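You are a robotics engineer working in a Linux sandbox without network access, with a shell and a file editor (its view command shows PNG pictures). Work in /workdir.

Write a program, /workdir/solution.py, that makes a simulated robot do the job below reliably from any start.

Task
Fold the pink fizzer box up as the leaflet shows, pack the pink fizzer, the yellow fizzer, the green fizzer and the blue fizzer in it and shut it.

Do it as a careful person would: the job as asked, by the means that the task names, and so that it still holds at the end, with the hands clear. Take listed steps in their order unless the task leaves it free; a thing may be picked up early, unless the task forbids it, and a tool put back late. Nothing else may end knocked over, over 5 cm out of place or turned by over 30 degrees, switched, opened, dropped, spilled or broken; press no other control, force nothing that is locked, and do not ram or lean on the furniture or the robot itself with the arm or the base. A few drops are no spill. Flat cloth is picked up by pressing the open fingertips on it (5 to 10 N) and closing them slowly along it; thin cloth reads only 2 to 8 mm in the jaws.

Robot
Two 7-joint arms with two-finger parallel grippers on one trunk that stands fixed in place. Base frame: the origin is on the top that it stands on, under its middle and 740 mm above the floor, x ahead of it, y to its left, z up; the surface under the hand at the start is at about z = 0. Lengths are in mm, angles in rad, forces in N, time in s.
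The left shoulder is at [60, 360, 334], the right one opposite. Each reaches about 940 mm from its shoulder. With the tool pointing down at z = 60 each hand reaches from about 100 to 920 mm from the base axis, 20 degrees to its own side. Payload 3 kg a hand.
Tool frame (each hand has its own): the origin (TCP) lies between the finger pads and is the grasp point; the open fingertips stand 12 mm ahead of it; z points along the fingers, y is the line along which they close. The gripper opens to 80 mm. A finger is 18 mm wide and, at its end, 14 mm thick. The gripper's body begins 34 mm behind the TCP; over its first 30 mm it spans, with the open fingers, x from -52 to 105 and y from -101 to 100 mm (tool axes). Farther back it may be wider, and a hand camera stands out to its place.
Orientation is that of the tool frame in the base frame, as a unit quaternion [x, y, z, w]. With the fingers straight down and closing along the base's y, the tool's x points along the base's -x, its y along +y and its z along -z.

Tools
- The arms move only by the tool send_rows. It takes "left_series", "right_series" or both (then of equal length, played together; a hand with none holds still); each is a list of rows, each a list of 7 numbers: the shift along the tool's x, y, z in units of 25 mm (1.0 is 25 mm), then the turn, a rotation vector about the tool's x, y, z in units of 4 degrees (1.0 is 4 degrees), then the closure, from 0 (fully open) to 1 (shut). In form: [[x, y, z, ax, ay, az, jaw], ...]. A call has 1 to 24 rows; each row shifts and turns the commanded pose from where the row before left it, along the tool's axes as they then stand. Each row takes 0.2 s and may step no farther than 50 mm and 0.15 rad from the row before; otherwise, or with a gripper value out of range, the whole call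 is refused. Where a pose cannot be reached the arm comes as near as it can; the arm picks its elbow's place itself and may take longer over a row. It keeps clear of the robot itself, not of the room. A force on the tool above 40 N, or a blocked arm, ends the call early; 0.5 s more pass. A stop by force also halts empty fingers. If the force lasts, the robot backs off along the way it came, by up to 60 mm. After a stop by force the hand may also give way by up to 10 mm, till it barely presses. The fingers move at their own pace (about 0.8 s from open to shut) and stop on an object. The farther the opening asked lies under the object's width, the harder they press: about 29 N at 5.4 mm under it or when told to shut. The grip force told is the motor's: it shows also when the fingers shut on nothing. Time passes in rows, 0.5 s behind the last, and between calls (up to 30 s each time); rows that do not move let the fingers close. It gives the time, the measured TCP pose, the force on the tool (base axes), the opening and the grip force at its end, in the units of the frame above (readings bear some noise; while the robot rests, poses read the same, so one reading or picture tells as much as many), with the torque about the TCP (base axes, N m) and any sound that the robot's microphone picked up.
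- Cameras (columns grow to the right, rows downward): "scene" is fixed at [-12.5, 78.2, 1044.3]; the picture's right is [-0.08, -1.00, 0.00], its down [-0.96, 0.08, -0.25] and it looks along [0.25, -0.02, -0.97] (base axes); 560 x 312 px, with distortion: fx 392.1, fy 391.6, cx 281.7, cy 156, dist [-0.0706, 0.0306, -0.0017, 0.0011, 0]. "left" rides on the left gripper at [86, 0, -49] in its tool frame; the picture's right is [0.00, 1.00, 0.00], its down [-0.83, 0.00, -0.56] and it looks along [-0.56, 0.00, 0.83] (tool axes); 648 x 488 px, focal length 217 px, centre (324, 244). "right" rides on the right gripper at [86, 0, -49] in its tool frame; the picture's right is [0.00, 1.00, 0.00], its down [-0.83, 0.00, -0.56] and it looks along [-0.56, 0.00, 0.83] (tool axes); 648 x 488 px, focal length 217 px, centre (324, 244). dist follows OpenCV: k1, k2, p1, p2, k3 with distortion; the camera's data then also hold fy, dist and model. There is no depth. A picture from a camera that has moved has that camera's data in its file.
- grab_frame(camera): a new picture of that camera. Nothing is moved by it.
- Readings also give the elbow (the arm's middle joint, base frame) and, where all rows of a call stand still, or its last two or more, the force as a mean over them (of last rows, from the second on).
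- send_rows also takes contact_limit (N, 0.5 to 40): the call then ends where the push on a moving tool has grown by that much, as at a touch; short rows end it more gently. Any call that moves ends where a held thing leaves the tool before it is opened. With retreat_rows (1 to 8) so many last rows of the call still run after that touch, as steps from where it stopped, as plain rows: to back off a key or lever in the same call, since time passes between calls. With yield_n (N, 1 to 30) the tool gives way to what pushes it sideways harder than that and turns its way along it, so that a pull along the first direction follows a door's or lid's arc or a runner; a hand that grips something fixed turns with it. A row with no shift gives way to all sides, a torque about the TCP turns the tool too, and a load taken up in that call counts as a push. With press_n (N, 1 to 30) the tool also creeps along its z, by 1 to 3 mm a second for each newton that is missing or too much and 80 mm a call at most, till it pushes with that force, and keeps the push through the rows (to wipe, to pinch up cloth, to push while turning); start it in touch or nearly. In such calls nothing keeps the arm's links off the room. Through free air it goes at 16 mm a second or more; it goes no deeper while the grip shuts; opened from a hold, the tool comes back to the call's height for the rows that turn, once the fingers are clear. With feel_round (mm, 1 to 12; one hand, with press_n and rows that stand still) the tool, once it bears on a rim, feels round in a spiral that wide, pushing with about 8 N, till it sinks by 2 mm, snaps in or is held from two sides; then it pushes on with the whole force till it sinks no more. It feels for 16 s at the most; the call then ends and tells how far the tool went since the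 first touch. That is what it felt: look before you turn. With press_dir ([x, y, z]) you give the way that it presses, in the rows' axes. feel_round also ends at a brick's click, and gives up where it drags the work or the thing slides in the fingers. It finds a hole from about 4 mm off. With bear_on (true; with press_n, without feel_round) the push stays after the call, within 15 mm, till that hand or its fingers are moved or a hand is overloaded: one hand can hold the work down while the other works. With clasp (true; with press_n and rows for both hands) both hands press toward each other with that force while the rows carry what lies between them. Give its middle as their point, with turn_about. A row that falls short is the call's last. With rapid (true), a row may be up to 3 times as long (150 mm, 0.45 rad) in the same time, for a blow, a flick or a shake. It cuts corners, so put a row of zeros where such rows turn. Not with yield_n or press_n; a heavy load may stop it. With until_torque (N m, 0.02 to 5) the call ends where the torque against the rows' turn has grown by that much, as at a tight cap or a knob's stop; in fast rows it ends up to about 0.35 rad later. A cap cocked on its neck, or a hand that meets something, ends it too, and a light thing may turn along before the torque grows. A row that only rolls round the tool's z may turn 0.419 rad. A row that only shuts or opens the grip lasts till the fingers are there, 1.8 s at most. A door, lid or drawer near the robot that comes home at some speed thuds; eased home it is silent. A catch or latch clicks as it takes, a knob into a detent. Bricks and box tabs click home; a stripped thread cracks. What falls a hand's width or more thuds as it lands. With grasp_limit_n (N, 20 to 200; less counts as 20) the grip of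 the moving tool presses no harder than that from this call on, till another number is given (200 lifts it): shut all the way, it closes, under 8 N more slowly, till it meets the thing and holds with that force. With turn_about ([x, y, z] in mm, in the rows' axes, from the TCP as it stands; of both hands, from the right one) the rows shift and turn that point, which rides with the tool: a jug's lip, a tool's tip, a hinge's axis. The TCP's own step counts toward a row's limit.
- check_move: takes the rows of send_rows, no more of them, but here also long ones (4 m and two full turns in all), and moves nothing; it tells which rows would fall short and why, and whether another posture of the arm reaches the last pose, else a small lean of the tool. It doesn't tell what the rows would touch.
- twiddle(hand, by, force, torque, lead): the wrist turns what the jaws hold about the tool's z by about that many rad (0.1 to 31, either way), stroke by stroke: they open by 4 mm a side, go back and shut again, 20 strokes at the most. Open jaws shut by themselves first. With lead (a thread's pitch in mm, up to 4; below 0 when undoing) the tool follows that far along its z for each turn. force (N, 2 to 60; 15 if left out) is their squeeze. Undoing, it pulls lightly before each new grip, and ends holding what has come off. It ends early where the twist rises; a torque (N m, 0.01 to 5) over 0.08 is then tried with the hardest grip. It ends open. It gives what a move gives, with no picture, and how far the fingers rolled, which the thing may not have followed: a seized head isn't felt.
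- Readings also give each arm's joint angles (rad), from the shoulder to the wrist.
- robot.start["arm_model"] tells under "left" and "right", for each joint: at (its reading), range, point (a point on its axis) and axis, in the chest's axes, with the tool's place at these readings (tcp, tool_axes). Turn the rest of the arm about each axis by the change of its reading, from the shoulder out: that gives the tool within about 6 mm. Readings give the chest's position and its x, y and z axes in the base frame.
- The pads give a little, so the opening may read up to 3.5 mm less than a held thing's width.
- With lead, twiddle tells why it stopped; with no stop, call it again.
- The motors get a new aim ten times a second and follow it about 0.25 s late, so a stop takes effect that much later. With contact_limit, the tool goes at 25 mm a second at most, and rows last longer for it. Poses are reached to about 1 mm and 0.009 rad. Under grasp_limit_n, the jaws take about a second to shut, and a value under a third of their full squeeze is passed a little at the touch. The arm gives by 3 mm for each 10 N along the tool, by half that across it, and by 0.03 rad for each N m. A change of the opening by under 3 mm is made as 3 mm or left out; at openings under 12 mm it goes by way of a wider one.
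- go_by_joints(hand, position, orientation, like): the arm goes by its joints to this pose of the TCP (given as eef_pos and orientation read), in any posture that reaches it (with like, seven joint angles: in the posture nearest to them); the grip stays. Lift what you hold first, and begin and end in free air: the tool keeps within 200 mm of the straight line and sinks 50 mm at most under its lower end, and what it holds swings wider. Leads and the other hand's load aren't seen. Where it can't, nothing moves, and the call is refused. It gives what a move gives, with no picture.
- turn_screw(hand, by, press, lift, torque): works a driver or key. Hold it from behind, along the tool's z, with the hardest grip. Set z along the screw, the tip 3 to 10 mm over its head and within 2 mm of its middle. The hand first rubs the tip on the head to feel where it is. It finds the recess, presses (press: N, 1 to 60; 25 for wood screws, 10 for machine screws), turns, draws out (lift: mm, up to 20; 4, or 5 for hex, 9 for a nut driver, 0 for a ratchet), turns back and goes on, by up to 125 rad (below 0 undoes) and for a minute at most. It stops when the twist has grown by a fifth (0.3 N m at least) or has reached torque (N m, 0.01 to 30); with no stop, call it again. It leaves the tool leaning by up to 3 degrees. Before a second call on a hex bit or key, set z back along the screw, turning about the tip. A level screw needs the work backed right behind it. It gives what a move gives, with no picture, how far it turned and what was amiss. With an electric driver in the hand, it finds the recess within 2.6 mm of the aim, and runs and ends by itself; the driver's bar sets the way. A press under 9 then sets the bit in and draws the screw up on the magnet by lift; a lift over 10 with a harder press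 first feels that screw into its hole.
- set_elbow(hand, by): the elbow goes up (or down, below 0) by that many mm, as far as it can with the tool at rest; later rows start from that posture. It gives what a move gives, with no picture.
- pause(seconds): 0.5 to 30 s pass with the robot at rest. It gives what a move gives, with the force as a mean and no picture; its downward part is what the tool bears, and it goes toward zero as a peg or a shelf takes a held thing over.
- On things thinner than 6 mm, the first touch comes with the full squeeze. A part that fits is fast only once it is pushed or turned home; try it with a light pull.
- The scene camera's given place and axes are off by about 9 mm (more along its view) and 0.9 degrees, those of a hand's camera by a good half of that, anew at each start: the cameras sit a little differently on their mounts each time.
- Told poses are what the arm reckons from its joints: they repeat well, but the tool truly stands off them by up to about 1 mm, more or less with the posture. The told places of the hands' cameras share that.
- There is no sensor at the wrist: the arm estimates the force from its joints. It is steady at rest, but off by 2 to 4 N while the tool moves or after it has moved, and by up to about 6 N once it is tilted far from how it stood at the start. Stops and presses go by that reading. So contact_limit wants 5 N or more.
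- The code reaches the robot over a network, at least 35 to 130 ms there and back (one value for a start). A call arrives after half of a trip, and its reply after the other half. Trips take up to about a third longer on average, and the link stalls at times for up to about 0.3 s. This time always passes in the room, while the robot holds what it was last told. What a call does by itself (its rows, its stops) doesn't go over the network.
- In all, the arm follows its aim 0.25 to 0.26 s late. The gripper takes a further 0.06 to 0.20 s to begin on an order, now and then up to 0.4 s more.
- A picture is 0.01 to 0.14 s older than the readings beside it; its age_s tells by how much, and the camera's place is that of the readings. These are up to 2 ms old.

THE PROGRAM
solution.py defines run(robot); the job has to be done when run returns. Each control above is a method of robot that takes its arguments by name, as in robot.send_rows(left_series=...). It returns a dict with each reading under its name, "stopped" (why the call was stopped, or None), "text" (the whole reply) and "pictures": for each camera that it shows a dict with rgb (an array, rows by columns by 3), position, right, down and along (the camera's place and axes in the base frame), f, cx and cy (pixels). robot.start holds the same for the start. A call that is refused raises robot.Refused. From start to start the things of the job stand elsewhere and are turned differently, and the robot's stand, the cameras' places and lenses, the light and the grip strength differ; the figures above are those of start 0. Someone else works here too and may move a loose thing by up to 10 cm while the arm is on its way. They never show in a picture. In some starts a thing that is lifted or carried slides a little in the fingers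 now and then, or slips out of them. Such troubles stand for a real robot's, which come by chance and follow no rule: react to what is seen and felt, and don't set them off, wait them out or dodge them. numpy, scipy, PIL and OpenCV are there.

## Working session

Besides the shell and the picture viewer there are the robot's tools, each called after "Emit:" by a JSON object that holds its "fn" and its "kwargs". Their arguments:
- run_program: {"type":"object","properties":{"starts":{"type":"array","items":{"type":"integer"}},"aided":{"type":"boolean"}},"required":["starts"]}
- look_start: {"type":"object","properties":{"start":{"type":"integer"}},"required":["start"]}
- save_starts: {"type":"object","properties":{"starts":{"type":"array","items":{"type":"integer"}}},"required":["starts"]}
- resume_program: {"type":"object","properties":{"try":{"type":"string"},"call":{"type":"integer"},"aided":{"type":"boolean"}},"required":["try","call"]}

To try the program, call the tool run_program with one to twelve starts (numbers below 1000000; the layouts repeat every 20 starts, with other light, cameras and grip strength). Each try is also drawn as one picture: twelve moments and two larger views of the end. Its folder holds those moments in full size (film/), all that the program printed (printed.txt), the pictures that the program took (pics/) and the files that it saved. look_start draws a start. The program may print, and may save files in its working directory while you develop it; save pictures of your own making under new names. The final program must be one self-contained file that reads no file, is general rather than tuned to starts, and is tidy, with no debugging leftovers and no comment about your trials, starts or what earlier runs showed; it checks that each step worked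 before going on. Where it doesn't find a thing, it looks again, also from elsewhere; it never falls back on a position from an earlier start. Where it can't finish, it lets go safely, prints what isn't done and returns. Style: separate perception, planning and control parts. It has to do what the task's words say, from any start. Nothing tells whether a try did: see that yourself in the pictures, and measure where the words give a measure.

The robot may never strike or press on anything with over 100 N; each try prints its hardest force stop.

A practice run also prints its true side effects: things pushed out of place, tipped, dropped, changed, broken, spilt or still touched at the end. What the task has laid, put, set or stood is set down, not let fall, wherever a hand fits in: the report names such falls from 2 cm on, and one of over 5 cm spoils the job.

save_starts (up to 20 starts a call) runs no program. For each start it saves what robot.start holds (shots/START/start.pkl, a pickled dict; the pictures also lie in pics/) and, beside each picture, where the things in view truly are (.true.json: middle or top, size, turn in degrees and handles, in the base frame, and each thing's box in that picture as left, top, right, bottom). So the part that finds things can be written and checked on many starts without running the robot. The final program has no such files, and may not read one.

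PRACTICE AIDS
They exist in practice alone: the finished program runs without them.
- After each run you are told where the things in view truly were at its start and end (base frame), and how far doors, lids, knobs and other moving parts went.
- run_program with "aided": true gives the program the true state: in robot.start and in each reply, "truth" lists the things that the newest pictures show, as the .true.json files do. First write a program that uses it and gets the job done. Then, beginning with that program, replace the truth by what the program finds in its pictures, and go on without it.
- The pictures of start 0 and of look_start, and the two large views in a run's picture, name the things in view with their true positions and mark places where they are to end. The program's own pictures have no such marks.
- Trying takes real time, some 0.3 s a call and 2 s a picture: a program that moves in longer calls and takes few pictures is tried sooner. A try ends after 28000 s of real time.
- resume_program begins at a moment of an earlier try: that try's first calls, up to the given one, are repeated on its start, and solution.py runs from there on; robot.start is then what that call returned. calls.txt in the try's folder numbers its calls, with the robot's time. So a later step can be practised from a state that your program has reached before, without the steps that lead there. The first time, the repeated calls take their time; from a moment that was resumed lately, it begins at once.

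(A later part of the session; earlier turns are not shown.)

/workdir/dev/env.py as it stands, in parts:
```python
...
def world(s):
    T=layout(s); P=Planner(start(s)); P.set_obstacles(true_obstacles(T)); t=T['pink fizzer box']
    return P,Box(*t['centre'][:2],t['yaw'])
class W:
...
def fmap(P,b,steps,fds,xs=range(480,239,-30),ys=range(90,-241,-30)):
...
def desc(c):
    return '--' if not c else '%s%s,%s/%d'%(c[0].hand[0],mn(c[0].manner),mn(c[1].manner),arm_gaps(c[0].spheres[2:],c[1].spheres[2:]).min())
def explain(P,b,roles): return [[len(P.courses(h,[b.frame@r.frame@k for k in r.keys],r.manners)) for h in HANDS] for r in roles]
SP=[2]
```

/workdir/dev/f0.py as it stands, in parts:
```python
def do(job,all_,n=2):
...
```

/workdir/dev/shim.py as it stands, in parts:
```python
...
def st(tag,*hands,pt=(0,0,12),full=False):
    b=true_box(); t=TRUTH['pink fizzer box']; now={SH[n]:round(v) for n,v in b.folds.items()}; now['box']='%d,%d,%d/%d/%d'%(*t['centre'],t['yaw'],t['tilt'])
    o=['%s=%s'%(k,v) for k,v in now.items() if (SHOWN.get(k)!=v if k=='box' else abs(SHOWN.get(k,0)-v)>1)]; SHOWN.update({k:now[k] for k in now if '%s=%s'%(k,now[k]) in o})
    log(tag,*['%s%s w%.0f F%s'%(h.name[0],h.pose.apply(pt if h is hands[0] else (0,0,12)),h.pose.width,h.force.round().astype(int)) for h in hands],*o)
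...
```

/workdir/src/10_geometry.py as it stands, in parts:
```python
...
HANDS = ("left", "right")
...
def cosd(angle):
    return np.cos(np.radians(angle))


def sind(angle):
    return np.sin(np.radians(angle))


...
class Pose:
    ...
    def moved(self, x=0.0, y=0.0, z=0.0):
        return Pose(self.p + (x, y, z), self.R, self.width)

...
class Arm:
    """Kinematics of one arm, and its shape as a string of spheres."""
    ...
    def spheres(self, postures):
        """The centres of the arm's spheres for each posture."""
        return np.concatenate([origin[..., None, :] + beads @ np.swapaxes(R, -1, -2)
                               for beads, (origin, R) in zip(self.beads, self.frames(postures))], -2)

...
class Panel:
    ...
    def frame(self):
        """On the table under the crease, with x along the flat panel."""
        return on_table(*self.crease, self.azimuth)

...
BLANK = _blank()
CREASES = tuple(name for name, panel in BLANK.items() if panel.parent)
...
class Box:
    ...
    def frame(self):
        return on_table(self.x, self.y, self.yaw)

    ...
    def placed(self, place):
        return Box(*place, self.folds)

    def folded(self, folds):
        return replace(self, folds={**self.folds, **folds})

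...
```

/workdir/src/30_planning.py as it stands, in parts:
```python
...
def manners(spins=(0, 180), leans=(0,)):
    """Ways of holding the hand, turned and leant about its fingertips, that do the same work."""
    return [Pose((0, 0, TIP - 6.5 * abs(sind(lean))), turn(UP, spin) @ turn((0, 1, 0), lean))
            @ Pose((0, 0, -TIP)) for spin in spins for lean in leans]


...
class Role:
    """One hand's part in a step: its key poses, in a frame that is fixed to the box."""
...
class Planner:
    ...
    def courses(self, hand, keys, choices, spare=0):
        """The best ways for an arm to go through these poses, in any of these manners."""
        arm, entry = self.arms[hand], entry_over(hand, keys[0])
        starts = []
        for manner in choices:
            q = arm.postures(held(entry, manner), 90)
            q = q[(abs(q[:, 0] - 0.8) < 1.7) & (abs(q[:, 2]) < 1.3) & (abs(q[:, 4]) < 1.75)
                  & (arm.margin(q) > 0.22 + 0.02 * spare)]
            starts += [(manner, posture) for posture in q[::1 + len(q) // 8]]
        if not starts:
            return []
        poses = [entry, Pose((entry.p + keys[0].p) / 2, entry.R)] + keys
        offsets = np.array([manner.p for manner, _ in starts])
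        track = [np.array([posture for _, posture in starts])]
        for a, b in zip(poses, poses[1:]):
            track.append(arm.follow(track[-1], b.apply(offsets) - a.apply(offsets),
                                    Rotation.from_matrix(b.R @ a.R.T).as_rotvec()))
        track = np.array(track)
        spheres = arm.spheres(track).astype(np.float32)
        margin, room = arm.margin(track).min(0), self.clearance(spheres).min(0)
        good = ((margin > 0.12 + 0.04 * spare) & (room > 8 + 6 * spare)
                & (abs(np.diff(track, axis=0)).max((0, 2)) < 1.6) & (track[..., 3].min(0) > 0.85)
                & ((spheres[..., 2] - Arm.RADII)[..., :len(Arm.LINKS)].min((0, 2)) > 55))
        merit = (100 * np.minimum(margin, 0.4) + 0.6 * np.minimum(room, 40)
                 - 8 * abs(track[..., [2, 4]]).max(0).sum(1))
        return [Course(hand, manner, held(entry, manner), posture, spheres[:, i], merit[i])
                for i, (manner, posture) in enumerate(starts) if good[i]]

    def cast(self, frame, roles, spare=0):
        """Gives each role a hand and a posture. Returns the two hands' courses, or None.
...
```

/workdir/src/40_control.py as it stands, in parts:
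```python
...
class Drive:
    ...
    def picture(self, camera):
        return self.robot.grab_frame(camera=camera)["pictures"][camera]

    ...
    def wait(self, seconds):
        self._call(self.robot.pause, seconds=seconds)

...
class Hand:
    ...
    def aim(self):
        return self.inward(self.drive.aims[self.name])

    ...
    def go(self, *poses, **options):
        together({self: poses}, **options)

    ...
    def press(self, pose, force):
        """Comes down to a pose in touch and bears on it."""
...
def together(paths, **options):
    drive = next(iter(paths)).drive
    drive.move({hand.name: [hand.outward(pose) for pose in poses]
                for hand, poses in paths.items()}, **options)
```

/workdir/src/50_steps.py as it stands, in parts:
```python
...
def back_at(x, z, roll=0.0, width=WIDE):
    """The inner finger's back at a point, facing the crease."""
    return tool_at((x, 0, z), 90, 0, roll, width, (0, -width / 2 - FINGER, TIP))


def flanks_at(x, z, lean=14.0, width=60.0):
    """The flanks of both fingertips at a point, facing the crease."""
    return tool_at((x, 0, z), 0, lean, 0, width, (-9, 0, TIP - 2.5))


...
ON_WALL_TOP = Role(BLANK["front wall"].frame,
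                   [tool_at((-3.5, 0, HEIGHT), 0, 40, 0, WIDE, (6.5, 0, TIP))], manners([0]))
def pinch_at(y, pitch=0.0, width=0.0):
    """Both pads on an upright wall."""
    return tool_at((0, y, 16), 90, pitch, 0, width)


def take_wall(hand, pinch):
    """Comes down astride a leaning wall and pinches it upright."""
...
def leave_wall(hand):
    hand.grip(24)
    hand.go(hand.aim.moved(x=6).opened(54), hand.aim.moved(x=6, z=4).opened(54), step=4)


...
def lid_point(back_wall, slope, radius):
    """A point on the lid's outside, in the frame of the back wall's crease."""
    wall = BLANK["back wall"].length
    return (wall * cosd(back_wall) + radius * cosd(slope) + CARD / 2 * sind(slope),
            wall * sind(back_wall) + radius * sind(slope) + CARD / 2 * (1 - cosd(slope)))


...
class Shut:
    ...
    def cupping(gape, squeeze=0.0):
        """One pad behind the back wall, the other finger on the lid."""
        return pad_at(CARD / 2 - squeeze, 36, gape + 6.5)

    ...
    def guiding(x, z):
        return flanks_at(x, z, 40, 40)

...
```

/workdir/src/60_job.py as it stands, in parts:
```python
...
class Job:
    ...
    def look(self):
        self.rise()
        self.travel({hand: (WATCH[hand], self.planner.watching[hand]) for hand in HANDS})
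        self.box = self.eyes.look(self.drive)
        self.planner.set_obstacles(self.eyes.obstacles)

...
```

```bash
cd /workdir && sh dev/lgs "dragged|pinched|under|lowered|raised|cast|held thing"
```

```text
#### runs/090_start13
look t=6 n=4 box=327,-59,2/171/0
== folding the right side up 0.1s 
  push -27 1.7 l[25.8  0.1  0.8] w80 F[27  0  5] box=343,-64,2/171/0
  up l[21.5 -1.1 20. ] w80 F[24  0  4] Rs=27 box=343,-63,2/170/0
  up l[17.5 -0.5 26.7] w80 F[21 -1  9] Rs=38 box=343,-63,2/171/0
  prised Rs=15 box=328,-62,2/172/0
  half l[20.7 -0.6 25.4] w41 F[ 6  0 -2] r[88.9 -1.2  1.4] w49 F[10 -2  1] Rs=47 box=335,-64,2/172/0
look t=53 n=29 Rs=21 box=330,-63,2/172/0
== shoving the blank to where the arms have room 0.7s [ -0.2 109.9  13.4]
  shoved r[73.8 -6.1  3.7] w80 F[ 2 -2  0] box=318,-169,2/-174/0
look t=77 n=42
== folding the left side up 0.0s 
  push -34 1.9 r[17.9 -2.1  2.5] w80 F[26  0  2] Ls=2 box=295,-173,2/-174/0
  up r[12.9 -1.7 21.8] w80 F[19  0  4] Rs=23 Ls=29 box=294,-173,2/-174/0
  up r[ 8.8 -1.6 27.9] w80 F[16 -1  6] Ls=39
  prised Rs=19 Ls=15 box=314,-173,2/-177/0
  fold r[-29.5   0.4  22.5] w40 F[2 1 4] l[90.2  0.6  0.6] w49 F[ 7 -1  1] Ls=135 box=308,-176,2/-176/0
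look t=139 n=69 Ls=80 box=309,-174,2/-176/0
== dragging the box to where the arms have room 9.2s [-30. -60. -20.]
look t=168 n=84 Ls=80
== folding the right side up 0.0s 
  fold l[-29.4   0.7  24.2] w39 F[ 2 -1  6] r[13.6 -0.7  1.9] w60 F[2 0 4] Rs=140 RFe=-9 RBe=-9 box=339,-114,2/164/0
look t=210 n=101 Rs=83 RFe=-1 RBe=-1 box=340,-114,2/164/0
== turning the left back ear in 0.2s 
   HALT n=108 stopped in row 17 (left hand): the force on the tool passed its limit at 40 N (the reading
   TROUBLE stopped in row 17 (left hand): the force
look t=237 n=115 LBe=40 box=327,-88,2/163/0
== turning the left back ear in 0.2s 
  ear r[-56.4  51.8  23.3] w0 F[1 0 0] l[26.6  0.1  3.4] w80 F[-1  5 24] Ls=76 LBe=153
look t=270 n=130 Ls=74 LBe=91
== dragging the box to where the arms have room 1.9s [-36.7  73.5  12.2]
look t=292 n=145 Ls=80
== turning the right front ear in 0.0s 
   HALT n=152 stopped in row 19 (right hand): the force on the tool passed its limit at 40 N (the readin
   TROUBLE stopped in row 19 (right hand): the forc
look t=320 n=159 RFe=30 box=363,-202,2/171/0
== turning the right front ear in 0.0s 
  ear l[ 51.7 -56.4  22.6] w0 F[ 0  0 -1] r[82.  -0.2  3.6] w80 F[ 0 -6 18] RFe=141
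look t=360 n=174 Rs=78 RFe=84
== turning the left front ear in 0.1s 
  ear l[-54.5 -55.9  22.6] w0 F[0 1 0] r[81.9 -0.   3.3] w80 F[ 0 -8 24] Ls=78 LFe=143 box=364,-202,2/171/0
look t=400 n=189 Ls=75 LFe=85 box=363,-202,2/171/0
== dragging the box to where the arms have room 2.5s [  0.  -16.1  10.7]
look t=418 n=203 Ls=80
== turning the right back ear in 0.0s 
  ear l[56.9 52.7 23.5] w0 F[ 0  0 -1] r[82.2  0.1  4.3] w80 F[ 0 -2 22] RBe=152 box=366,-186,2/-178/0
look t=455 n=218 RBe=90 box=366,-187,2/-178/0
== raising the front wall 0.0s 
look t=485 n=237 fw=31 wt=1 iw=1 Ls=80 LFe=85
== rolling the front wall over 0.0s 
  tipped l[-3.6 -0.1 35.4] w44 F[0 1 3] r[ -0.4 -44.7  16. ] w3 F[ 0 -1  2] fw=91 wt=81 iw=21 Rs=88 RFe=96 Ls=90 LFe=90 box=367,-188,2/-177/0
  tucked l[-4.1 -0.7 18.2] w10 F[-1  0 -1] wt=71 iw=107 RFe=90 Ls=88 box=367,-188,2/-178/0
   ! heard: click, click
  rubbed l[-4.7 -0.8 16.6] w9 F[ 5  1 22] wt=81 iw=100 box=367,-189,2/-178/0
  pressed l[-6.7  0.2 46.1] w0 F[ 5  4 17] wt=85 iw=94
look t=541 n=273 fw=89
== folding the lid flap up 0.0s 
  push -20 0.8 r[23.8  0.8  1.3] w80 F[29 -1  2] fl=2 box=368,-179,2/-178/0
  up r[19.1  0.7 17.7] w80 F[23 -1  8] fl=30 box=368,-178,2/-178/0
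  up r[16.2  0.7 22.3] w80 F[20 -3 10] fl=39
  prised fl=16 box=368,-187,2/-178/0
  fold r[-24.    0.2  10.4] w40 F[ 1 -2  5] l[12.2 -0.3  2.1] w60 F[3 0 2] fl=162
look t=600 n=299 fl=97 box=367,-188,2/-178/0
== dragging the box to where the arms have room 4.8s [   0.  -177.1  -29.5]
look t=626 n=314
== folding the right lid wing up 0.0s 
  push -21 1.1 l[23.2  2.2  0.6] w80 F[27  0  8] box=371,-17,2/153/0
  up l[19.6  1.3 15.4] w80 F[22  1  3] Rw=26 box=372,-17,2/153/0
  up l[17.1  1.3 19.6] w80 F[22 -2  6] Rw=34
  prised Rw=13 box=369,-14,2/152/0
  half l[15.7  1.4 18.6] w41 F[11  2  1] r[96.4 -0.4  1.6] w78 F[12 -1  5] Rw=44 box=374,-17,2/152/0
look t=672 n=338 Rw=19 box=371,-14,2/151/0
== dragging the box to where the arms have room 4.9s [  0.  -38.2  12.7]
look t=695 n=353
== folding the left lid wing up 0.0s 
  push -32 2.5 r[13.  -1.3  2.2] w80 F[28 -1  3] Lw=2 box=372,24,2/164/0
  up r[ 8.2 -1.5 18.1] w80 F[22 -1  5] Lw=30 box=371,24,2/164/0
  up r[ 5.  -1.2 23.6] w80 F[20 -3  9] Lw=41
  prised Lw=17 box=380,24,2/166/0
  fold r[-24.9   0.1  11. ] w40 F[-1  1  4] l[95.7  0.   0.6] w79 F[8 0 2] Lw=156 box=376,26,2/166/0
look t=757 n=381 Lw=93 box=379,25,2/166/0
== dragging the box to where the arms have room 13.2s [ 14.7 -29.4  -4.9]
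look t=788 n=396
== dragging the box to where the arms have room 6.2s [-6. 12. -4.]
look t=812 n=411
== folding the right lid wing up 0.0s 
  fold l[-24.8   0.2  12.5] w39 F[2 0 2] r[13.9  0.2  2.7] w60 F[ 2 -2  6] Rw=155 Lw=96 box=379,41,2/157/0
look t=855 n=429 Rw=92 Lw=93 box=380,41,2/157/0
== dragging the box to where the arms have room 5.2s [-36.  72.  24.]
look t=880 n=444
== folding the back wall up 0.0s 
  pushed l[ 3.5  0.6 15. ] w60 F[19  2  0] r[59.5  0.8  1.5] w78 F[13 -1  8] fw=91 fl=112 box=384,-45,5/-179/2
  tip10 l[-2.9  0.4 38.5] w60 F[27  2  5] r[61.   1.2  1.5] w77 F[16  1  8] box=384,-49,16/-179/12
  tip25 l[-18.6  -0.3  74.2] w60 F[25  2 10] r[62.   1.4  1.5] w77 F[19  0 10] fl=116 box=385,-56,34/-179/26
  tip40 l[-41.8  -0.1 105.2] w60 F[16  2 11] r[62.   1.4  1.5] w77 F[19  0 10] box=385,-67,50/-179/41
  tip55 l[-73.   -0.6 129.5] w60 F[ 9  1 11] r[62.1  1.5  1.6] w77 F[19  1 10] box=385,-81,63/-179/56
  tip70 l[-107.8   -1.   144.7] w60 F[ 3  0 10] r[61.7  1.4  1.6] w77 F[16  1  9] fl=112 box=386,-98,72/-179/71
  tip85 l[-145.3   -1.1  150.2] w60 F[1 0 9] r[60.1  1.   1.6] w78 F[11 -1  9] fw=89 box=386,-115,75/-179/87
  set l[-145.3   -1.   150.3] w60 F[1 1 9] fl=110
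  down l[-2.9  0.5 16.4] w60 F[ 3  1 -2] r[58.7  1.1  1.3] w78 F[ 9 -2  8] lid=-41 fl=120 box=385,-52,8/-179/5
look t=924 n=466 bw=35 lid=-24 fl=96 box=384,-44,2/-179/0
#### runs/090_start7
look t=5 n=4 box=337,-164,2/172/0
== folding the left side up 0.1s 
  push -21 1.0 r[31.7 -1.   1.9] w80 F[28  1  5] box=326,-163,2/172/0
  up r[26.5 -1.6 20.8] w80 F[23  0  4] Ls=27 box=325,-164,2/172/0
  up r[22.4 -1.8 27.2] w80 F[18 -1  7] Ls=37
  prised Ls=14 box=336,-166,2/171/0
  half r[19.2 -0.5 26.6] w41 F[ 9  1 -2] l[89.9  0.5  1.2] w49 F[ 8 -2  6] Ls=50 box=328,-166,2/171/0
look t=49 n=28 Ls=22 box=333,-167,2/171/0
== shoving the blank to where the arms have room 0.5s [ 4.8 24.9  6.6]
  shoved l[113.  -51.8   3.6] w80 F[-2 -1  1] box=328,-189,2/178/0
look t=70 n=41
== folding the right side up 0.0s 
  push -33 2.8 l[22.8  1.   1.5] w80 F[27  1  5] Ls=28 box=348,-191,2/178/0
  up l[18.1  0.8 19.9] w80 F[22  0  5] Rs=26
  up l[18.1  0.8 20. ] w80 F[22  0  5]
  prised Rs=9 Ls=20 box=335,-193,2/179/0
  fold l[-24.6   1.6  17.8] w40 F[ 3 -1  7] r[90.1 -0.1  0.9] w49 F[6 1 4] Rs=135 box=339,-193,2/178/0
look t=129 n=68 Rs=80 box=337,-192,2/178/0
== dragging the box to where the arms have room 6.0s [  8.  -16.1   0. ]
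look t=155 n=83 Rs=80
== folding the left side up 0.0s 
  fold r[-28.3   0.4  24. ] w40 F[4 0 7] l[14.3  1.2  2.6] w60 F[4 1 5] Ls=142 LFe=-11 LBe=-11 box=327,-176,2/178/0
look t=200 n=100 Ls=84 LFe=-1 LBe=-1 box=325,-176,2/179/0
== turning the right front ear in 0.0s 
   HALT n=107 stopped in row 18 (right hand): the force on the tool passed its limit at 40 N (the readin
   TROUBLE stopped in row 18 (right hand): the forc
look t=226 n=114 RFe=22 box=355,-204,2/173/0
== turning the right front ear in 0.0s 
  ear l[ 54.5 -56.5  22.6] w0 F[-3 -1  0] r[82.5 -0.6  3.5] w80 F[ 1 -2 22] RFe=144
look t=266 n=129 Rs=75 RFe=85
== turning the left back ear in 0.1s 
  ear r[-53.9  52.2  23.3] w0 F[ 1  2 -1] l[28.4 -1.   3.9] w80 F[ 6  1 23] Ls=80 LBe=154 box=351,-199,2/171/0
look t=301 n=144 Ls=78 LBe=91 box=350,-199,2/171/0
== dragging the box to where the arms have room 1.5s [38.2  0.  12.7]
look t=319 n=159 Ls=84
== turning the left front ear in 0.1s 
  ear l[-51.9 -55.5  23.2] w0 F[-2 -1  2] r[82.   0.1  3.5] w80 F[-1 -5 21] Ls=82 LFe=143
look t=356 n=174 Ls=79 LFe=85
== dragging the box to where the arms have room 2.8s [   0.  -112.7   18.8]
look t=378 n=189 Ls=84
== turning the right back ear in 0.1s 
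  ear l[58.8 52.5 23.2] w0 F[-3  4  2] r[81.4  0.   3.7] w80 F[ 0 -1 24] RBe=154
look t=414 n=204 RBe=92
== dragging the box to where the arms have room 0.7s [ 30.  60. -20.]
look t=435 n=219 Ls=84
== raising the front wall 0.0s 
look t=465 n=238 fw=30 wt=1 iw=1 Ls=84 LFe=85 box=301,-148,2/-177/0
== dragging the box to where the arms have room 1.0s [-58.8  29.4  -9.8]
look t=487 n=253 Ls=84
== rolling the front wall over 0.0s 
  tipped l[-4.  -0.2 36.2] w44 F[ 0 -2  9] r[  0.  -45.5  15.6] w2 F[ 0 -1  0] fw=90 wt=87 iw=11 Rs=91 RFe=106 Ls=90 LFe=90 box=360,-174,2/173/0
  tucked l[-3.9  0.  18.3] w9 F[-1 -2  0] wt=72 iw=108 Rs=88 RFe=90
   ! heard: click, click
  rubbed l[-4.4 -0.5 17.2] w9 F[ 4  0 14] wt=80 iw=100 box=360,-175,2/173/0
  pressed l[-7.6 -0.2 46.6] w0 F[ 4  2 18] wt=86 iw=93 box=361,-175,2/173/0
look t=540 n=288
== dragging the box to where the arms have room 1.5s [  72.4 -144.9    0. ]
look t=562 n=303
== folding the right lid wing up 0.0s 
  push -28 2.2 l[19.2  1.3  1.4] w80 F[27 -2  8] box=320,-25,2/174/0
  up l[16.8  1.3 13.7] w80 F[22 -1  7] Rw=22
  up l[16.3  0.9 14.7] w80 F[22  1  7] Rw=24
  prised Rw=8 box=313,-22,2/172/0
  half l[22.1  0.7 12.1] w41 F[11  2  0] r[97.2 -0.2  1.7] w78 F[11  1  1] Rw=22 box=320,-22,2/172/1
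look t=607 n=328 Rw=10 box=316,-21,2/171/0
== folding the right lid wing up 0.0s 
  half l[18.3  1.2 18.8] w41 F[ 9 -1  1] r[96.7 -1.   1.8] w78 F[13 -2  5] Rw=40 box=324,-23,2/171/0
look t=634 n=344 Rw=17 box=319,-21,2/171/0
== folding the left lid wing up 0.0s 
  push -31 2.6 r[13.4 -1.9  2.1] w80 F[27  1  4] Lw=2 box=299,-19,2/171/0
  up r[ 9.1 -1.6 17.4] w80 F[20  1  4] Lw=28
  up r[ 5.6 -1.3 23. ] w80 F[18  0  9] Lw=39
  prised Lw=16 box=307,-17,2/174/0
  fold r[-23.8  -0.1  11. ] w40 F[2 2 7] l[96.6  0.4  1.5] w78 F[ 6 -2  5] Lw=153 box=301,-16,2/174/0
look t=696 n=372 Lw=91 box=305,-16,2/174/0
== dragging the box to where the arms have room 4.2s [-50.9   0.   17. ]
look t=718 n=387
== folding the lid flap up 0.0s 
  push -18 1.3 r[25.3 -0.1  1. ] w80 F[27  0  4] box=355,-12,2/-169/0
  up r[21.2 -0.6 16.3] w80 F[24  0  6] fl=27
  up r[18.1 -0.4 21.5] w80 F[20 -2  9] fl=37
  prised fl=15 box=356,-19,2/-169/0
  fold r[-25.3   0.5  11.1] w40 F[2 1 7] l[12.1 -0.3  2.6] w60 F[ 2 -2  6] fl=162
look t=776 n=413 fl=96
== dragging the box to where the arms have room 5.0s [  51.4 -102.9  -17.1]
look t=801 n=428 box=287,72,2/174/0
== dragging the box to where the arms have room 8.4s [ 54. 108.  36.]
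look t=829 n=443
== dragging the box to where the arms have room 5.1s [ 90. 180.  60.]
look t=857 n=458
== dragging the box to where the arms have room 5.7s [-58.8 -29.4   9.8]
look t=886 n=473
== folding the right lid wing up 0.0s 
  fold r[-23.7   0.6  12.4] w40 F[0 0 6] l[12.9 -0.7  2.7] w60 F[ 3 -3  6] Rw=155 Lw=98 box=204,-170,2/-80/0
look t=925 n=491 Rw=92 Lw=91 box=204,-171,2/-80/0
== dragging the box to where the arms have room 3.1s [  0.   64.4 -42.9]
look t=951 n=506
== dragging the box to where the arms have room 5.7s [-152.7    0.   -50.9]
look t=978 n=521
== folding the back wall up 0.0s 
  pushed l[ 3.9  0.8 15. ] w60 F[18 -2  1] r[59.   0.5  1.2] w78 F[11 -1  8] fl=111 box=350,-38,4/-174/2
  tip10 l[-2.7  0.1 38.8] w60 F[27  0  7] r[61.1  0.6  1. ] w78 F[16 -1  8] box=351,-41,16/-174/11
  tip25 l[-18.2   0.1  74.1] w60 F[26 -2 14] r[62.1  0.5  1.4] w77 F[17 -1  9] fl=114 box=352,-48,33/-174/26
  tip40 l[-41.   -0.2 105.5] w60 F[16  1 16] r[62.1  0.5  1.4] w77 F[17 -1 10] box=353,-59,50/-174/41
  tip55 l[-71.8  -0.6 129.9] w60 F[10  1 14] r[62.1  0.5  1.5] w77 F[17 -1  9] box=355,-73,63/-174/56
  tip70 l[-107.4   -0.8  145.1] w60 F[ 5 -3 14] r[62.   0.5  1.5] w77 F[16 -1  9] box=357,-90,71/-174/71
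  tip85 l[-145.5   -1.2  151.2] w60 F[ 1 -4 12] r[59.1  0.6  1.1] w78 F[10  0  8] fl=110 box=359,-106,75/-174/87
  set l[-145.5   -1.   151.2] w60 F[ 1 -4 12]
  down l[-2.2  0.4 16.1] w60 F[ 2 -2  1] r[58.1  0.6  0.9] w78 F[7 0 9] lid=-42 fl=120 box=351,-44,4/-174/2
look t=1025 n=543 lid=-24 fl=95 box=350,-38,2/-174/0
== folding the back wall up 0.0s 
  pushed l[-1.5 -0.2 16.8] w60 F[ 4 -3  2] r[56.   0.1  0.7] w79 F[ 3 -3  7] lid=-34 fl=124 box=352,-46,16/-174/12
  tip10 l[-10.7   0.1  40.2] w60 F[ 4 -3  1] r[56.   0.1  0.7] w79 F[ 3 -3  6] lid=-39 box=352,-52,28/-174/21
  tip25 l[-25.6   0.1  71.5] w60 F[ 1 -3  1] r[56.   0.1  0.7] w79 F[ 3 -3  6] lid=-22 fl=121 box=353,-57,46/-174/37
  tip40 l[-45.2   0.3 100.9] w60 F[ 0 -2 -1] r[56.   0.1  0.8] w79 F[ 3 -3  6] lid=-13 fl=112 box=353,-66,58/-174/50
  tip55 l[-73.    0.7 123.8] w60 F[ 0 -2 -2] r[56.   0.1  0.8] w80 F[ 3 -2  6] lid=-9 box=355,-79,71/-174/63
  tip70 l[-106.5    0.5  138.7] w60 F[ 0 -2  1] r[56.   0.1  0.8] w80 F[ 3 -2  5] lid=-5 box=357,-96,79/-174/77
  tip85 l[-143.7    0.5  144.7] w60 F[ 1 -1  2] r[56.   0.1  0.8] w80 F[ 2 -2  6] lid=8 box=358,-116,85/-174/92
  set l[-143.7    0.1  144.6] w60 F[ 0 -1  2] lid=10 fl=110 box=359,-115,83/-174/92
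  down l[-0.8  0.5 16.5] w60 F[ 4 -1  4] r[56.4  0.2  0.9] w79 F[ 5 -2  6] lid=-29 fl=117 box=351,-45,18/-174/13
look t=1071 n=565 lid=-7 fl=94 box=350,-36,2/-174/0
== folding the back wall up 0.0s 
  pushed l[-1.9  0.  16.9] w60 F[ 6 -2  2] r[56.8  0.4  0.7] w79 F[3 0 4] lid=-31 fl=123 box=350,-45,16/-174/12
  tip10 l[-10.    0.2  39.5] w60 F[ 5 -2  2] r[56.8  0.4  0.6] w79 F[4 0 4] lid=-34 box=351,-49,28/-174/21
  tip25 l[-25.4   0.7  71.5] w60 F[1 0 0] r[56.8  0.4  0.7] w79 F[ 3 -1  5] lid=-20 fl=116 box=351,-55,46/-174/37
  tip40 l[-44.8   0.1 100.8] w60 F[ 1 -2  0] r[56.8  0.4  0.7] w79 F[ 3 -1  5] lid=-12 fl=112 box=353,-64,57/-174/49
  tip55 l[-73.    0.3 123.5] w60 F[ 0 -1  0] r[56.8  0.4  0.7] w79 F[ 3 -1  5] lid=-8 box=354,-78,70/-174/63
  tip70 l[-107.2    0.2  138.7] w60 F[ 1 -2  0] r[56.8  0.4  0.7] w79 F[ 3 -1  5] lid=-3 box=356,-95,78/-174/77
  tip85 l[-143.8    0.3  144.4] w60 F[ 1 -2  0] r[56.8  0.4  0.7] w79 F[ 3 -1  6] lid=9 fl=110 box=358,-114,84/-174/92
  set l[-143.7    0.2  144.6] w60 F[ 1 -2  0] box=358,-114,83/-174/91
  down l[-1.1  0.5 16. ] w60 F[ 4 -2  3] r[57.2  0.5  0.7] w79 F[4 0 4] lid=-26 fl=116 box=350,-44,17/-174/12
look t=1117 n=587 lid=-7 fl=94 box=349,-31,2/-174/0
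== folding the back wall up 0.0s 
  pushed l[-2.6  0.2 16.9] w60 F[ 0 -2  0] r[56.9  0.3  0.8] w79 F[4 0 4] lid=-44 fl=116 box=350,-41,15/-174/10
  tip10 l[-11.7   0.4  39.8] w60 F[ 1 -3  0] r[56.9  0.3  0.9] w79 F[4 1 4] fl=120 box=351,-47,26/-174/20
  tip25 l[-26.    0.5  71.9] w60 F[ 0 -2  1] r[56.9  0.3  0.9] w79 F[4 0 4] lid=-40 box=351,-53,42/-174/34
  tip40 l[-45.1   0.1 100.9] w60 F[ 1 -3  0] r[56.9  0.3  0.9] w79 F[4 0 4] lid=-22 fl=115 box=352,-60,57/-174/49
  tip55 l[-73.1   0.3 123.9] w60 F[ 1 -2  1] r[56.9  0.3  0.9] w79 F[3 0 4] lid=-14 fl=113 box=354,-73,69/-174/63
  tip70 l[-107.     0.1  139.1] w60 F[ 1 -1  0] r[56.9  0.3  0.9] w79 F[3 0 5] lid=-3 box=356,-90,78/-174/77
  tip85 l[-143.6    0.8  144.7] w60 F[ 1 -2  1] r[56.9  0.3  0.9] w79 F[3 0 5] lid=12 fl=110 box=357,-109,84/-174/91
  set l[-143.4    0.6  144.8] w60 F[ 1 -2  1]
  down l[-1.9  0.3 15.8] w60 F[ 2 -3  4] r[56.9  0.3  0.9] w79 F[3 0 5] lid=-33 fl=117 box=350,-40,17/-174/12
look t=1163 n=609 lid=-16 fl=95 box=349,-32,2/-174/0
```

```bash
cd /workdir && cat > dev/f2.py <<'E'
class Shut2(Shut):
    @staticmethod
    def pushing(box,slope):
        wall,lid=box.folds["back wall"],box.folds["lid"]
        wall=np.interp(slope,(wall+lid,60,115,150),(wall,wall+8,wall+15,88))
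        x,z=lid_point(wall,slope,np.interp(slope,(70,100,150),(138,120,80)))
        return back_at(x-np.interp(slope,(10,70),(6,0)),z-np.interp(slope,(70,100),(12,0)),np.interp(slope,(20,90),(40,30)))
    def play(self,box,closer,guide):
        slope=box.folds["back wall"]+box.folds["lid"]; d=closer.drive
        guide.press(*ON_WALL_TOP.keys,20)
        closer.go(self.pushing(box,slope).moved(x=25),step=20)
        closer.go(*[self.pushing(box,a) for a in np.arange(slope,60,4)],step=12); st('  60',closer,guide)
        closer.go(*[self.pushing(box,a) for a in np.arange(60,101,5)],step=12); d.picture(closer.name); st('  100',closer,guide)
        for a in (110,120,130,140):
            closer.go(self.pushing(box,a-5),self.pushing(box,a),step=5); st('  lid%d'%a,closer,guide)
        guide.go(ON_WALL_TOP.keys[0].moved(z=5),self.guiding(12,55),self.guiding(12,25),self.guiding(2,25),step=8); st('  stop',closer,guide)
        for g in (32,25,19,14,9,4,0,-4):
            closer.go(self.cupping(g,3),step=2); st('  gape%d'%g,closer,guide)
            if g==19: d.picture(guide.name); d.picture(closer.name)
        d.wait(9); st('  set',closer)
        together({guide:[self.guiding(15,45)],closer:[self.cupping(4,-8).moved(z=5)]},step=3); closer.go(closer.aim.moved(z=60,x=30),step=10)
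        st('  free',closer,guide)
    def roles(self,box):
        slope=box.folds["back wall"]+box.folds["lid"]
        return [Role(BLANK["back wall"].frame,[self.pushing(box,slope).moved(x=25),self.pushing(box,70),self.pushing(box,135),self.cupping(24),self.cupping(0)]),ON_WALL_TOP]
def run(robot):
    job=Job(robot); job.look(); do(job,[Shut2()],1); job.drive.wait(20); job.look()
E
sh dev/rs f2 090_start13 466
```

```text
(no output)
```

Emit:
{"fn": "resume_program", "kwargs": {"try": "090_start13", "call": 466, "aided": true}}

```text
start 13: the program ran to its end; ended at 925 s after 2 calls; force stops 2, the hardest at 40 N; side effects: none; picture: runs/091_start13/film.png
truly, at the start (base frame, mm): pink fizzer box middle [327.0, -59.0, 2.0], turned 171.0 degrees; pink fizzer middle [332.0, 333.0, 13.0], turned 94.0 degrees; pink fizzer box inside top [327.0, -61.0, 3.0], turned 171.0 degrees; yellow fizzer middle [327.0, 409.0, 13.0], turned 94.0 degrees; green fizzer middle [256.0, 328.0, 13.0], turned 94.0 degrees; blue fizzer middle [251.0, 404.0, 13.0], turned 94.0 degrees; fizzer box leaflet middle [599.0, 249.0, 133.0], turned -88.0 degrees; pink fizzer box left front ear middle [443.0, 22.0, 2.0], turned to -0.0 degrees (shut 90.0, open 0.0); pink fizzer box left side middle [429.0, -75.0, 2.0], turned to 0.0 degrees (shut 90.0, open 0.0); pink fizzer box inner wall middle [349.0, 84.0, 2.0], turned to 0.0 degrees (shut 90.0, open 0.0); pink fizzer box wall top middle [345.0, 60.0, 2.0], turned to -0.0 degrees (shut 90.0, open 0.0); pink fizzer box front wall middle [341.0, 35.0, 2.0], turned to -0.0 degrees (shut 90.0, open 0.0); fizzer tray middle [292.0, 368.0, 6.0], turned 94.0 degrees; pink fizzer box left back ear middle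 [414.0, -169.0, 2.0], turned to 0.0 degrees (shut 90.0, open 0.0); pink fizzer box right front ear middle [240.0, 53.0, 2.0], turned to -0.0 degrees (shut 90.0, open 0.0); pink fizzer box back wall middle [312.0, -154.0, 2.0], turned to -0.0 degrees (shut 90.0, open 0.0)
truly, at the end (base frame, mm): pink fizzer box middle [384.0, -44.0, 2.0], turned -179.0 degrees; pink fizzer middle [332.0, 333.0, 13.0], turned 94.0 degrees; pink fizzer box inside top [384.0, -45.0, 3.0], turned -179.0 degrees; green fizzer middle [256.0, 328.0, 13.0], turned 94.0 degrees; pink fizzer box lid flap middle [389.0, -284.0, 67.0], turned to 96.1 degrees (shut 90.0, open 0.0); pink fizzer box left lid wing middle [464.0, -219.0, 55.0], turned to 92.8 degrees (shut 90.0, open 0.0); pink fizzer box lid middle [388.0, -221.0, 38.0], turned to -24.3 degrees (shut 90.0, open 0.0); pink fizzer box right lid wing middle [311.0, -222.0, 55.0], turned to 91.9 degrees (shut 90.0, open 0.0); pink fizzer box wall top middle [383.0, 27.0, 45.0], turned to 85.5 degrees (shut 90.0, open 0.0); pink fizzer box front wall middle [383.0, 31.0, 23.0], turned to 89.3 degrees (shut 90.0, open 0.0); pink fizzer box back wall middle [386.0, -136.0, 14.0], turned to 34.7 degrees (shut 90.0, open 0.0); pink fizzer box inner wall middle [383.0, 24.0, 24.0], turned to 93.5 degrees (shut 90.0, open 0.0); pink fizzer box left back ear middle [443.0, -113.0, 23.0], turned to 90.0 degrees (shut 90.0, open 0.0); pink fizzer box right back ear middle [328.0, -116.0, 23.0], turned to 88.8 degrees (shut 90.0, open 0.0); pink fizzer box right side middle [303.0, -45.0, 23.0], turned to 88.9 degrees (shut 90.0, open 0.0); pink fizzer box left side middle [466.0, -42.0, 23.0], turned to 89.7 degrees (shut 90.0, open 0.0)
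truly, parts that move: pink fizzer box left front ear turns from 90 (shut) to 0 (open) degrees: -0 at the start, -0.9 to 144.2 on the way, 89.5 at the end; pink fizzer box left side turns from 90 (shut) to 0 (open) degrees: 0 at the start, 0 to 135 on the way, 89.7 at the end; pink fizzer box inner wall turns from 90 (shut) to 0 (open) degrees: 0 at the start, 0 to 107.8 on the way, 93.5 at the end; pink fizzer box wall top turns from 90 (shut) to 0 (open) degrees: -0 at the start, -0.3 to 97.8 on the way, 85.5 at the end; pink fizzer box front wall turns from 90 (shut) to 0 (open) degrees: -0 at the start, -0.2 to 90.7 on the way, 89.3 at the end; pink fizzer box left back ear turns from 90 (shut) to 0 (open) degrees: 0 at the start, -1 to 153 on the way, 90 at the end; pink fizzer box right front ear turns from 90 (shut) to 0 (open) degrees: -0 at the start, -8.7 to 141.7 on the way, 89.5 at the end; pink fizzer box back wall turns from 90 (shut) to 0 (open) degrees: -0 at the start, -0.4 to 34.7 on the way, 34.7 at the end
```

```bash
cd /workdir && sh dev/lg
```

```text
look t=924 n=2 fw=89 wt=86 iw=94 bw=35 lid=-24 fl=96 Rs=89 RFe=90 RBe=89 Rw=92 Ls=90 LFe=90 LBe=90 Lw=93 box=384,-44,2/-179/0
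    t=time.time(); step=job.next_move(steps); n-=step in steps; m-=1
                        ~~~~~~~~~~~~~^^^^^^^
  File "solution.py", line 1309, in next_move
    raise Trouble("no place was found where the arms have room")
<run_path>.Trouble: no place was found where the arms have room
```

```bash
cd /workdir && cat > dev/t.py <<'E'
from env import *
import env
exec(open('dev/f2.py').read())
P,b=world(13)
f={n:90. for n in CREASES}; f.update({'back wall':35,'lid':-24})
b=b.folded(f); s=Shut2()
for pl in [(384,-44,181),(380,-150,180),(380,50,180),(400,-100,160),(330,-100,200)]:
    c=b.placed(pl); print(pl,explain(P,c,s.roles(c)),desc(P.cast(c.frame,s.roles(c))),[[len(P.courses(h,[c.frame@s.roles(c)[0].frame@k],manners())) for h in HANDS] for k in s.roles(c)[0].keys])
E
cd dev && python3 t.py
```

```text
(384, -44, 181) [[0, 3], [6, 3]] -- [[0, 9], [0, 2], [13, 7], [12, 9], [14, 10]]
(380, -150, 180) [[0, 3], [3, 0]] -- [[0, 6], [0, 9], [14, 1], [14, 1], [14, 9]]
(380, 50, 180) [[0, 1], [1, 4]] -- [[0, 1], [16, 2], [10, 6], [13, 3], [12, 11]]
(400, -100, 160) [[0, 0], [0, 5]] -- [[0, 0], [0, 0], [12, 0], [12, 0], [14, 13]]
(330, -100, 200) [[0, 4], [2, 0]] -- [[0, 6], [0, 11], [15, 8], [13, 5], [12, 10]]
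```

```bash
cd /workdir && sed -i 's/self.cupping(0)\]),ON_WALL_TOP\]/self.cupping(0)]),replace(ON_WALL_TOP,hand_gap=-40)]/' dev/f2.py && (cd dev && python3 t.py) && sh dev/rs f2 090_start13 466
```

```text
(384, -44, 181) [[0, 3], [6, 3]] rc,a/-3 [[0, 9], [0, 2], [13, 7], [12, 9], [14, 10]]
(380, -150, 180) [[0, 3], [3, 0]] rc,a/-2 [[0, 6], [0, 9], [14, 1], [14, 1], [14, 9]]
(380, 50, 180) [[0, 1], [1, 4]] rc,a/0 [[0, 1], [16, 2], [10, 6], [13, 3], [12, 11]]
(400, -100, 160) [[0, 0], [0, 5]] -- [[0, 0], [0, 0], [12, 0], [12, 0], [14, 13]]
(330, -100, 200) [[0, 4], [2, 0]] rc,a/-2 [[0, 6], [0, 11], [15, 8], [13, 5], [12, 10]]
```

Emit:
{"fn": "resume_program", "kwargs": {"try": "090_start13", "call": 466, "aided": true}}

```text
start 13: the program ran to its end; ended at 967 s after 19 calls; force stops 1, the hardest at 40 N; side effects: none; picture: runs/092_start13/film.png
truly, at the start (base frame, mm): pink fizzer box middle [327.0, -59.0, 2.0], turned 171.0 degrees; pink fizzer middle [332.0, 333.0, 13.0], turned 94.0 degrees; pink fizzer box inside top [327.0, -61.0, 3.0], turned 171.0 degrees; yellow fizzer middle [327.0, 409.0, 13.0], turned 94.0 degrees; green fizzer middle [256.0, 328.0, 13.0], turned 94.0 degrees; blue fizzer middle [251.0, 404.0, 13.0], turned 94.0 degrees; fizzer box leaflet middle [599.0, 249.0, 133.0], turned -88.0 degrees; pink fizzer box left front ear middle [443.0, 22.0, 2.0], turned to -0.0 degrees (shut 90.0, open 0.0); pink fizzer box left side middle [429.0, -75.0, 2.0], turned to 0.0 degrees (shut 90.0, open 0.0); pink fizzer box inner wall middle [349.0, 84.0, 2.0], turned to 0.0 degrees (shut 90.0, open 0.0); pink fizzer box wall top middle [345.0, 60.0, 2.0], turned to -0.0 degrees (shut 90.0, open 0.0); pink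 fizzer box front wall middle [341.0, 35.0, 2.0], turned to -0.0 degrees (shut 90.0, open 0.0); fizzer tray middle [292.0, 368.0, 6.0], turned 94.0 degrees; pink fizzer box left back ear middle [414.0, -169.0, 2.0], turned to 0.0 degrees (shut 90.0, open 0.0); pink fizzer box right front ear middle [240.0, 53.0, 2.0], turned to -0.0 degrees (shut 90.0, open 0.0); pink fizzer box back wall middle [312.0, -154.0, 2.0], turned to -0.0 degrees (shut 90.0, open 0.0)
truly, at the end (base frame, mm): pink fizzer box middle [384.0, -43.0, 2.0], turned -179.0 degrees; pink fizzer middle [332.0, 333.0, 13.0], turned 94.0 degrees; pink fizzer box inside top [384.0, -45.0, 3.0], turned -179.0 degrees; green fizzer middle [256.0, 328.0, 13.0], turned 94.0 degrees; pink fizzer box lid flap middle [389.0, -283.0, 69.0], turned to 96.1 degrees (shut 90.0, open 0.0); pink fizzer box left lid wing middle [464.0, -218.0, 56.0], turned to 92.8 degrees (shut 90.0, open 0.0); pink fizzer box lid middle [388.0, -220.0, 39.0], turned to -23.8 degrees (shut 90.0, open 0.0); pink fizzer box right lid wing middle [312.0, -222.0, 56.0], turned to 91.9 degrees (shut 90.0, open 0.0); pink fizzer box wall top middle [383.0, 28.0, 45.0], turned to 85.9 degrees (shut 90.0, open 0.0); pink fizzer box front wall middle [383.0, 31.0, 23.0], turned to 89.3 degrees (shut 90.0, open 0.0); pink fizzer box inner wall middle [383.0, 24.0, 24.0], turned to 93.1 degrees (shut 90.0, open 0.0); pink fizzer box back wall middle [386.0, -135.0, 14.0], turned to 34.8 degrees (shut 90.0, open 0.0); pink fizzer box left back ear middle [443.0, -113.0, 23.0], turned to 90.0 degrees (shut 90.0, open 0.0); pink fizzer box right back ear middle [328.0, -115.0, 23.0], turned to 88.8 degrees (shut 90.0, open 0.0); pink fizzer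 box right side middle [302.0, -45.0, 23.0], turned to 88.9 degrees (shut 90.0, open 0.0); pink fizzer box left side middle [466.0, -41.0, 23.0], turned to 89.7 degrees (shut 90.0, open 0.0)
truly, parts that move: pink fizzer box left front ear turns from 90 (shut) to 0 (open) degrees: -0 at the start, -0 to -0 on the way, -0 at the end; pink fizzer box left side turns from 90 (shut) to 0 (open) degrees: 0 at the start, 0 to 89.7 on the way, 89.7 at the end; pink fizzer box inner wall turns from 90 (shut) to 0 (open) degrees: 0 at the start, 0 to 93.5 on the way, 93.1 at the end; pink fizzer box wall top turns from 90 (shut) to 0 (open) degrees: -0 at the start, -0 to 85.9 on the way, 85.9 at the end; pink fizzer box front wall turns from 90 (shut) to 0 (open) degrees: -0 at the start, -0 to 89.7 on the way, 89.3 at the end; pink fizzer box left back ear turns from 90 (shut) to 0 (open) degrees: 0 at the start, 0 to 90 on the way, 90 at the end; pink fizzer box right front ear turns from 90 (shut) to 0 (open) degrees: -0 at the start, -0 to -0 on the way, -0 at the end; pink fizzer box back wall turns from 90 (shut) to 0 (open) degrees: -0 at the start, -0 to 34.8 on the way, 34.8 at the end
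```

```bash
cd /workdir && sh dev/lg; ls $(ls -d runs/* | tail -1)/pics | tail -12
```

```text
look t=924 n=2 fw=89 wt=86 iw=94 bw=35 lid=-24 fl=96 Rs=89 RFe=90 RBe=89 Rw=92 Ls=90 LFe=90 LBe=90 Lw=93 box=384,-44,2/-179/0
== shutting the lid 0.0s 
   cast rc la
   gap 323 l m0.51 room 66 r m0.28 room inf
   HALT n=9 stopped in row 4 (right hand): the force on the tool passed its limit at 40 N (the reading
   TROUBLE stopped in row 4 (right hand): the force
look t=946 n=16 box=384,-43,2/-179/0
look t=967 n=19
522_left.json
522_left.png
523_right.json
523_right.png
536_left.json
536_left.png
537_right.json
537_right.png
539_left.json
539_left.png
540_right.json
540_right.png
```

```bash
cd /workdir && python3 - <<'E'
s=open('src/30_planning.py').read()
a="                & ((spheres[..., 2] - Arm.RADII)[..., :len(Arm.LINKS)].min((0, 2)) > 55))\n"
assert a in s
s=s.replace(a,"                & (heights[:, :len(Arm.LINKS)].min(1) > 55) & (heights[:, :-2].min(1) > 5))\n")
s=s.replace("        good = ((margin","        heights = (spheres[..., 2] - Arm.RADII).min(0)\n        good = ((margin")
open('src/30_planning.py','w').write(s)
E
cp dev/f2.py dev/shut2.py
cat > dev/f2.py <<'E'
class RB:
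    title="raising the back wall"; STRIP,LIFT=181.,36.; STATIONS=[(370,-100,180)]
    def __init__(self,word): self.side,self.sign=f"{word} side",1 if word=="right" else -1
    def due(self,box): return True
    def under(self,a): return flanks_at(self.STRIP*cosd(a)-np.interp(a,(0,30,90),(8,8,-1.5)),max(9.5,self.STRIP*sind(a)-np.interp(a,(20,80),(9,28))),25,10).moved(y=-np.interp(a,(0,30),(45,45))*self.sign)
    def roles(self,box):
        return [Role(BLANK["back wall"].frame,[self.under(0).moved(x=20),self.under(45),self.under(92)]),Role(BLANK[self.side].frame,[pinch_at(-10*self.sign,-15*self.sign)])]
    def play(self,box,worker,holder):
        pinch=self.roles(box)[1].keys[0]; take_wall(holder,pinch)
        together({holder:[pinch.moved(z=self.LIFT)],worker:[self.under(0).moved(x=22,z=12)]},step=12); st('  lifted',worker,holder)
        worker.go(self.under(0).moved(x=18),self.under(0),step=4); st('  under',worker,holder)
        together({holder:[pinch],worker:[self.under(12)]},step=4); st('  lowered',worker,holder)
        for a in (25,40,55,70,85,95):
            worker.go(*[self.under(b) for b in np.linspace(a-9,a,4)]); st('  %d'%a,worker,holder)
        worker.drive.wait(9)
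        worker.go(*[self.under(a).moved(x=8) for a in range(90,30,-6)]); st('  back',worker,holder)
        leave_wall(holder)
def run(robot):
    job=Job(robot); job.look(); do(job,[RB('left'),RB('right')],1)
E
cat > dev/t.py <<'E'
from env import *
exec(open('dev/f2.py').read())
P,b=world(13)
f={n:90. for n in CREASES}; f.update({'back wall':0,'lid':0})
b=b.folded(f); SP[0]=1
fmap(P,b,[W(RB('left'),f),W(RB('right'),f)],[60,75,90,105,120])
E
cd dev && python3 t.py
```

```text
480 .....0000... .....0...... ............ ............ ............
450 .....000000. .....01111.. ............ ............ ............
420 ....00000000 .....0011111 ............ ...20....... ...00.......
390 ...000000000 000000001111 000000001111 02222....... ..220.......
360 000000000000 000000000000 000011111111 002222.....1 133220......
330 00000000.... 000000000000 100000111000 111110000111 1133220.....
300 000000...... 000000000000 000000000000 111111111100 013332000.00
270 00000....... 00000....... 000000000000 011111100000 001311100001
240 00000....... 0000........ 000000000000 000000000000 000111110000
```

```bash
cd /workdir && sh dev/rs f2 090_start13 444
```

```text
(no output)
```

Emit:
{"fn": "resume_program", "kwargs": {"try": "090_start13", "call": 444, "aided": true}}

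```text
start 13: the program ran to its end; ended at 952 s after 42 calls; force stops 2, the hardest at 40 N; side effects: none; picture: runs/093_start13/film.png
truly, at the start (base frame, mm): pink fizzer box middle [327.0, -59.0, 2.0], turned 171.0 degrees; pink fizzer middle [332.0, 333.0, 13.0], turned 94.0 degrees; pink fizzer box inside top [327.0, -61.0, 3.0], turned 171.0 degrees; yellow fizzer middle [327.0, 409.0, 13.0], turned 94.0 degrees; green fizzer middle [256.0, 328.0, 13.0], turned 94.0 degrees; blue fizzer middle [251.0, 404.0, 13.0], turned 94.0 degrees; fizzer box leaflet middle [599.0, 249.0, 133.0], turned -88.0 degrees; pink fizzer box left front ear middle [443.0, 22.0, 2.0], turned to -0.0 degrees (shut 90.0, open 0.0); pink fizzer box left side middle [429.0, -75.0, 2.0], turned to 0.0 degrees (shut 90.0, open 0.0); pink fizzer box inner wall middle [349.0, 84.0, 2.0], turned to 0.0 degrees (shut 90.0, open 0.0); pink fizzer box wall top middle [345.0, 60.0, 2.0], turned to -0.0 degrees (shut 90.0, open 0.0); pink fizzer box front wall middle [341.0, 35.0, 2.0], turned to -0.0 degrees (shut 90.0, open 0.0); fizzer tray middle [292.0, 368.0, 6.0], turned 94.0 degrees; pink fizzer box left back ear middle [414.0, -169.0, 2.0], turned to 0.0 degrees (shut 90.0, open 0.0); pink fizzer box right front ear middle [240.0, 53.0, 2.0], turned to -0.0 degrees (shut 90.0, open 0.0); pink fizzer box back wall middle [312.0, -154.0, 2.0], turned to -0.0 degrees (shut 90.0, open 0.0)
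truly, at the end (base frame, mm): pink fizzer box middle [364.0, -89.0, 2.0], turned -179.0 degrees; pink fizzer middle [332.0, 333.0, 13.0], turned 94.0 degrees; pink fizzer box inside top [364.0, -91.0, 3.0], turned -179.0 degrees; green fizzer middle [256.0, 328.0, 13.0], turned 94.0 degrees; pink fizzer box lid flap middle [368.0, -277.0, 141.0], turned to 96.8 degrees (shut 90.0, open 0.0); pink fizzer box left lid wing middle [443.0, -231.0, 94.0], turned to 92.8 degrees (shut 90.0, open 0.0); pink fizzer box lid middle [367.0, -242.0, 81.0], turned to 0.5 degrees (shut 90.0, open 0.0); pink fizzer box right lid wing middle [290.0, -234.0, 94.0], turned to 91.9 degrees (shut 90.0, open 0.0); pink fizzer box left back ear middle [423.0, -159.0, 23.0], turned to 90.3 degrees (shut 90.0, open 0.0); pink fizzer box back wall middle [366.0, -179.0, 17.0], turned to 44.9 degrees (shut 90.0, open 0.0); pink fizzer box wall top middle [363.0, -18.0, 45.0], turned to 85.5 degrees (shut 90.0, open 0.0); pink fizzer box right back ear middle [308.0, -161.0, 23.0], turned to 89.7 degrees (shut 90.0, open 0.0); pink fizzer box left side middle [446.0, -87.0, 23.0], turned to 89.8 degrees (shut 90.0, open 0.0); pink fizzer box front wall middle [362.0, -15.0, 23.0], turned to 89.3 degrees (shut 90.0, open 0.0); pink fizzer box inner wall middle [363.0, -22.0, 24.0], turned to 93.5 degrees (shut 90.0, open 0.0); pink fizzer box right side middle [282.0, -91.0, 23.0], turned to 88.8 degrees (shut 90.0, open 0.0)
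truly, parts that move: pink fizzer box left front ear turns from 90 (shut) to 0 (open) degrees: -0 at the start, -0.9 to 144.2 on the way, 89.5 at the end; pink fizzer box left side turns from 90 (shut) to 0 (open) degrees: 0 at the start, 0 to 135 on the way, 89.8 at the end; pink fizzer box inner wall turns from 90 (shut) to 0 (open) degrees: 0 at the start, 0 to 107.8 on the way, 93.5 at the end; pink fizzer box wall top turns from 90 (shut) to 0 (open) degrees: -0 at the start, -0.3 to 97.8 on the way, 85.5 at the end; pink fizzer box front wall turns from 90 (shut) to 0 (open) degrees: -0 at the start, -0.2 to 90.7 on the way, 89.3 at the end; pink fizzer box left back ear turns from 90 (shut) to 0 (open) degrees: 0 at the start, -1 to 153 on the way, 90.3 at the end; pink fizzer box right front ear turns from 90 (shut) to 0 (open) degrees: -0 at the start, -8.7 to 141.7 on the way, 89.5 at the end; pink fizzer box back wall turns from 90 (shut) to 0 (open) degrees: -0 at the start, -1.1 to 90.4 on the way, 44.9 at the end
```

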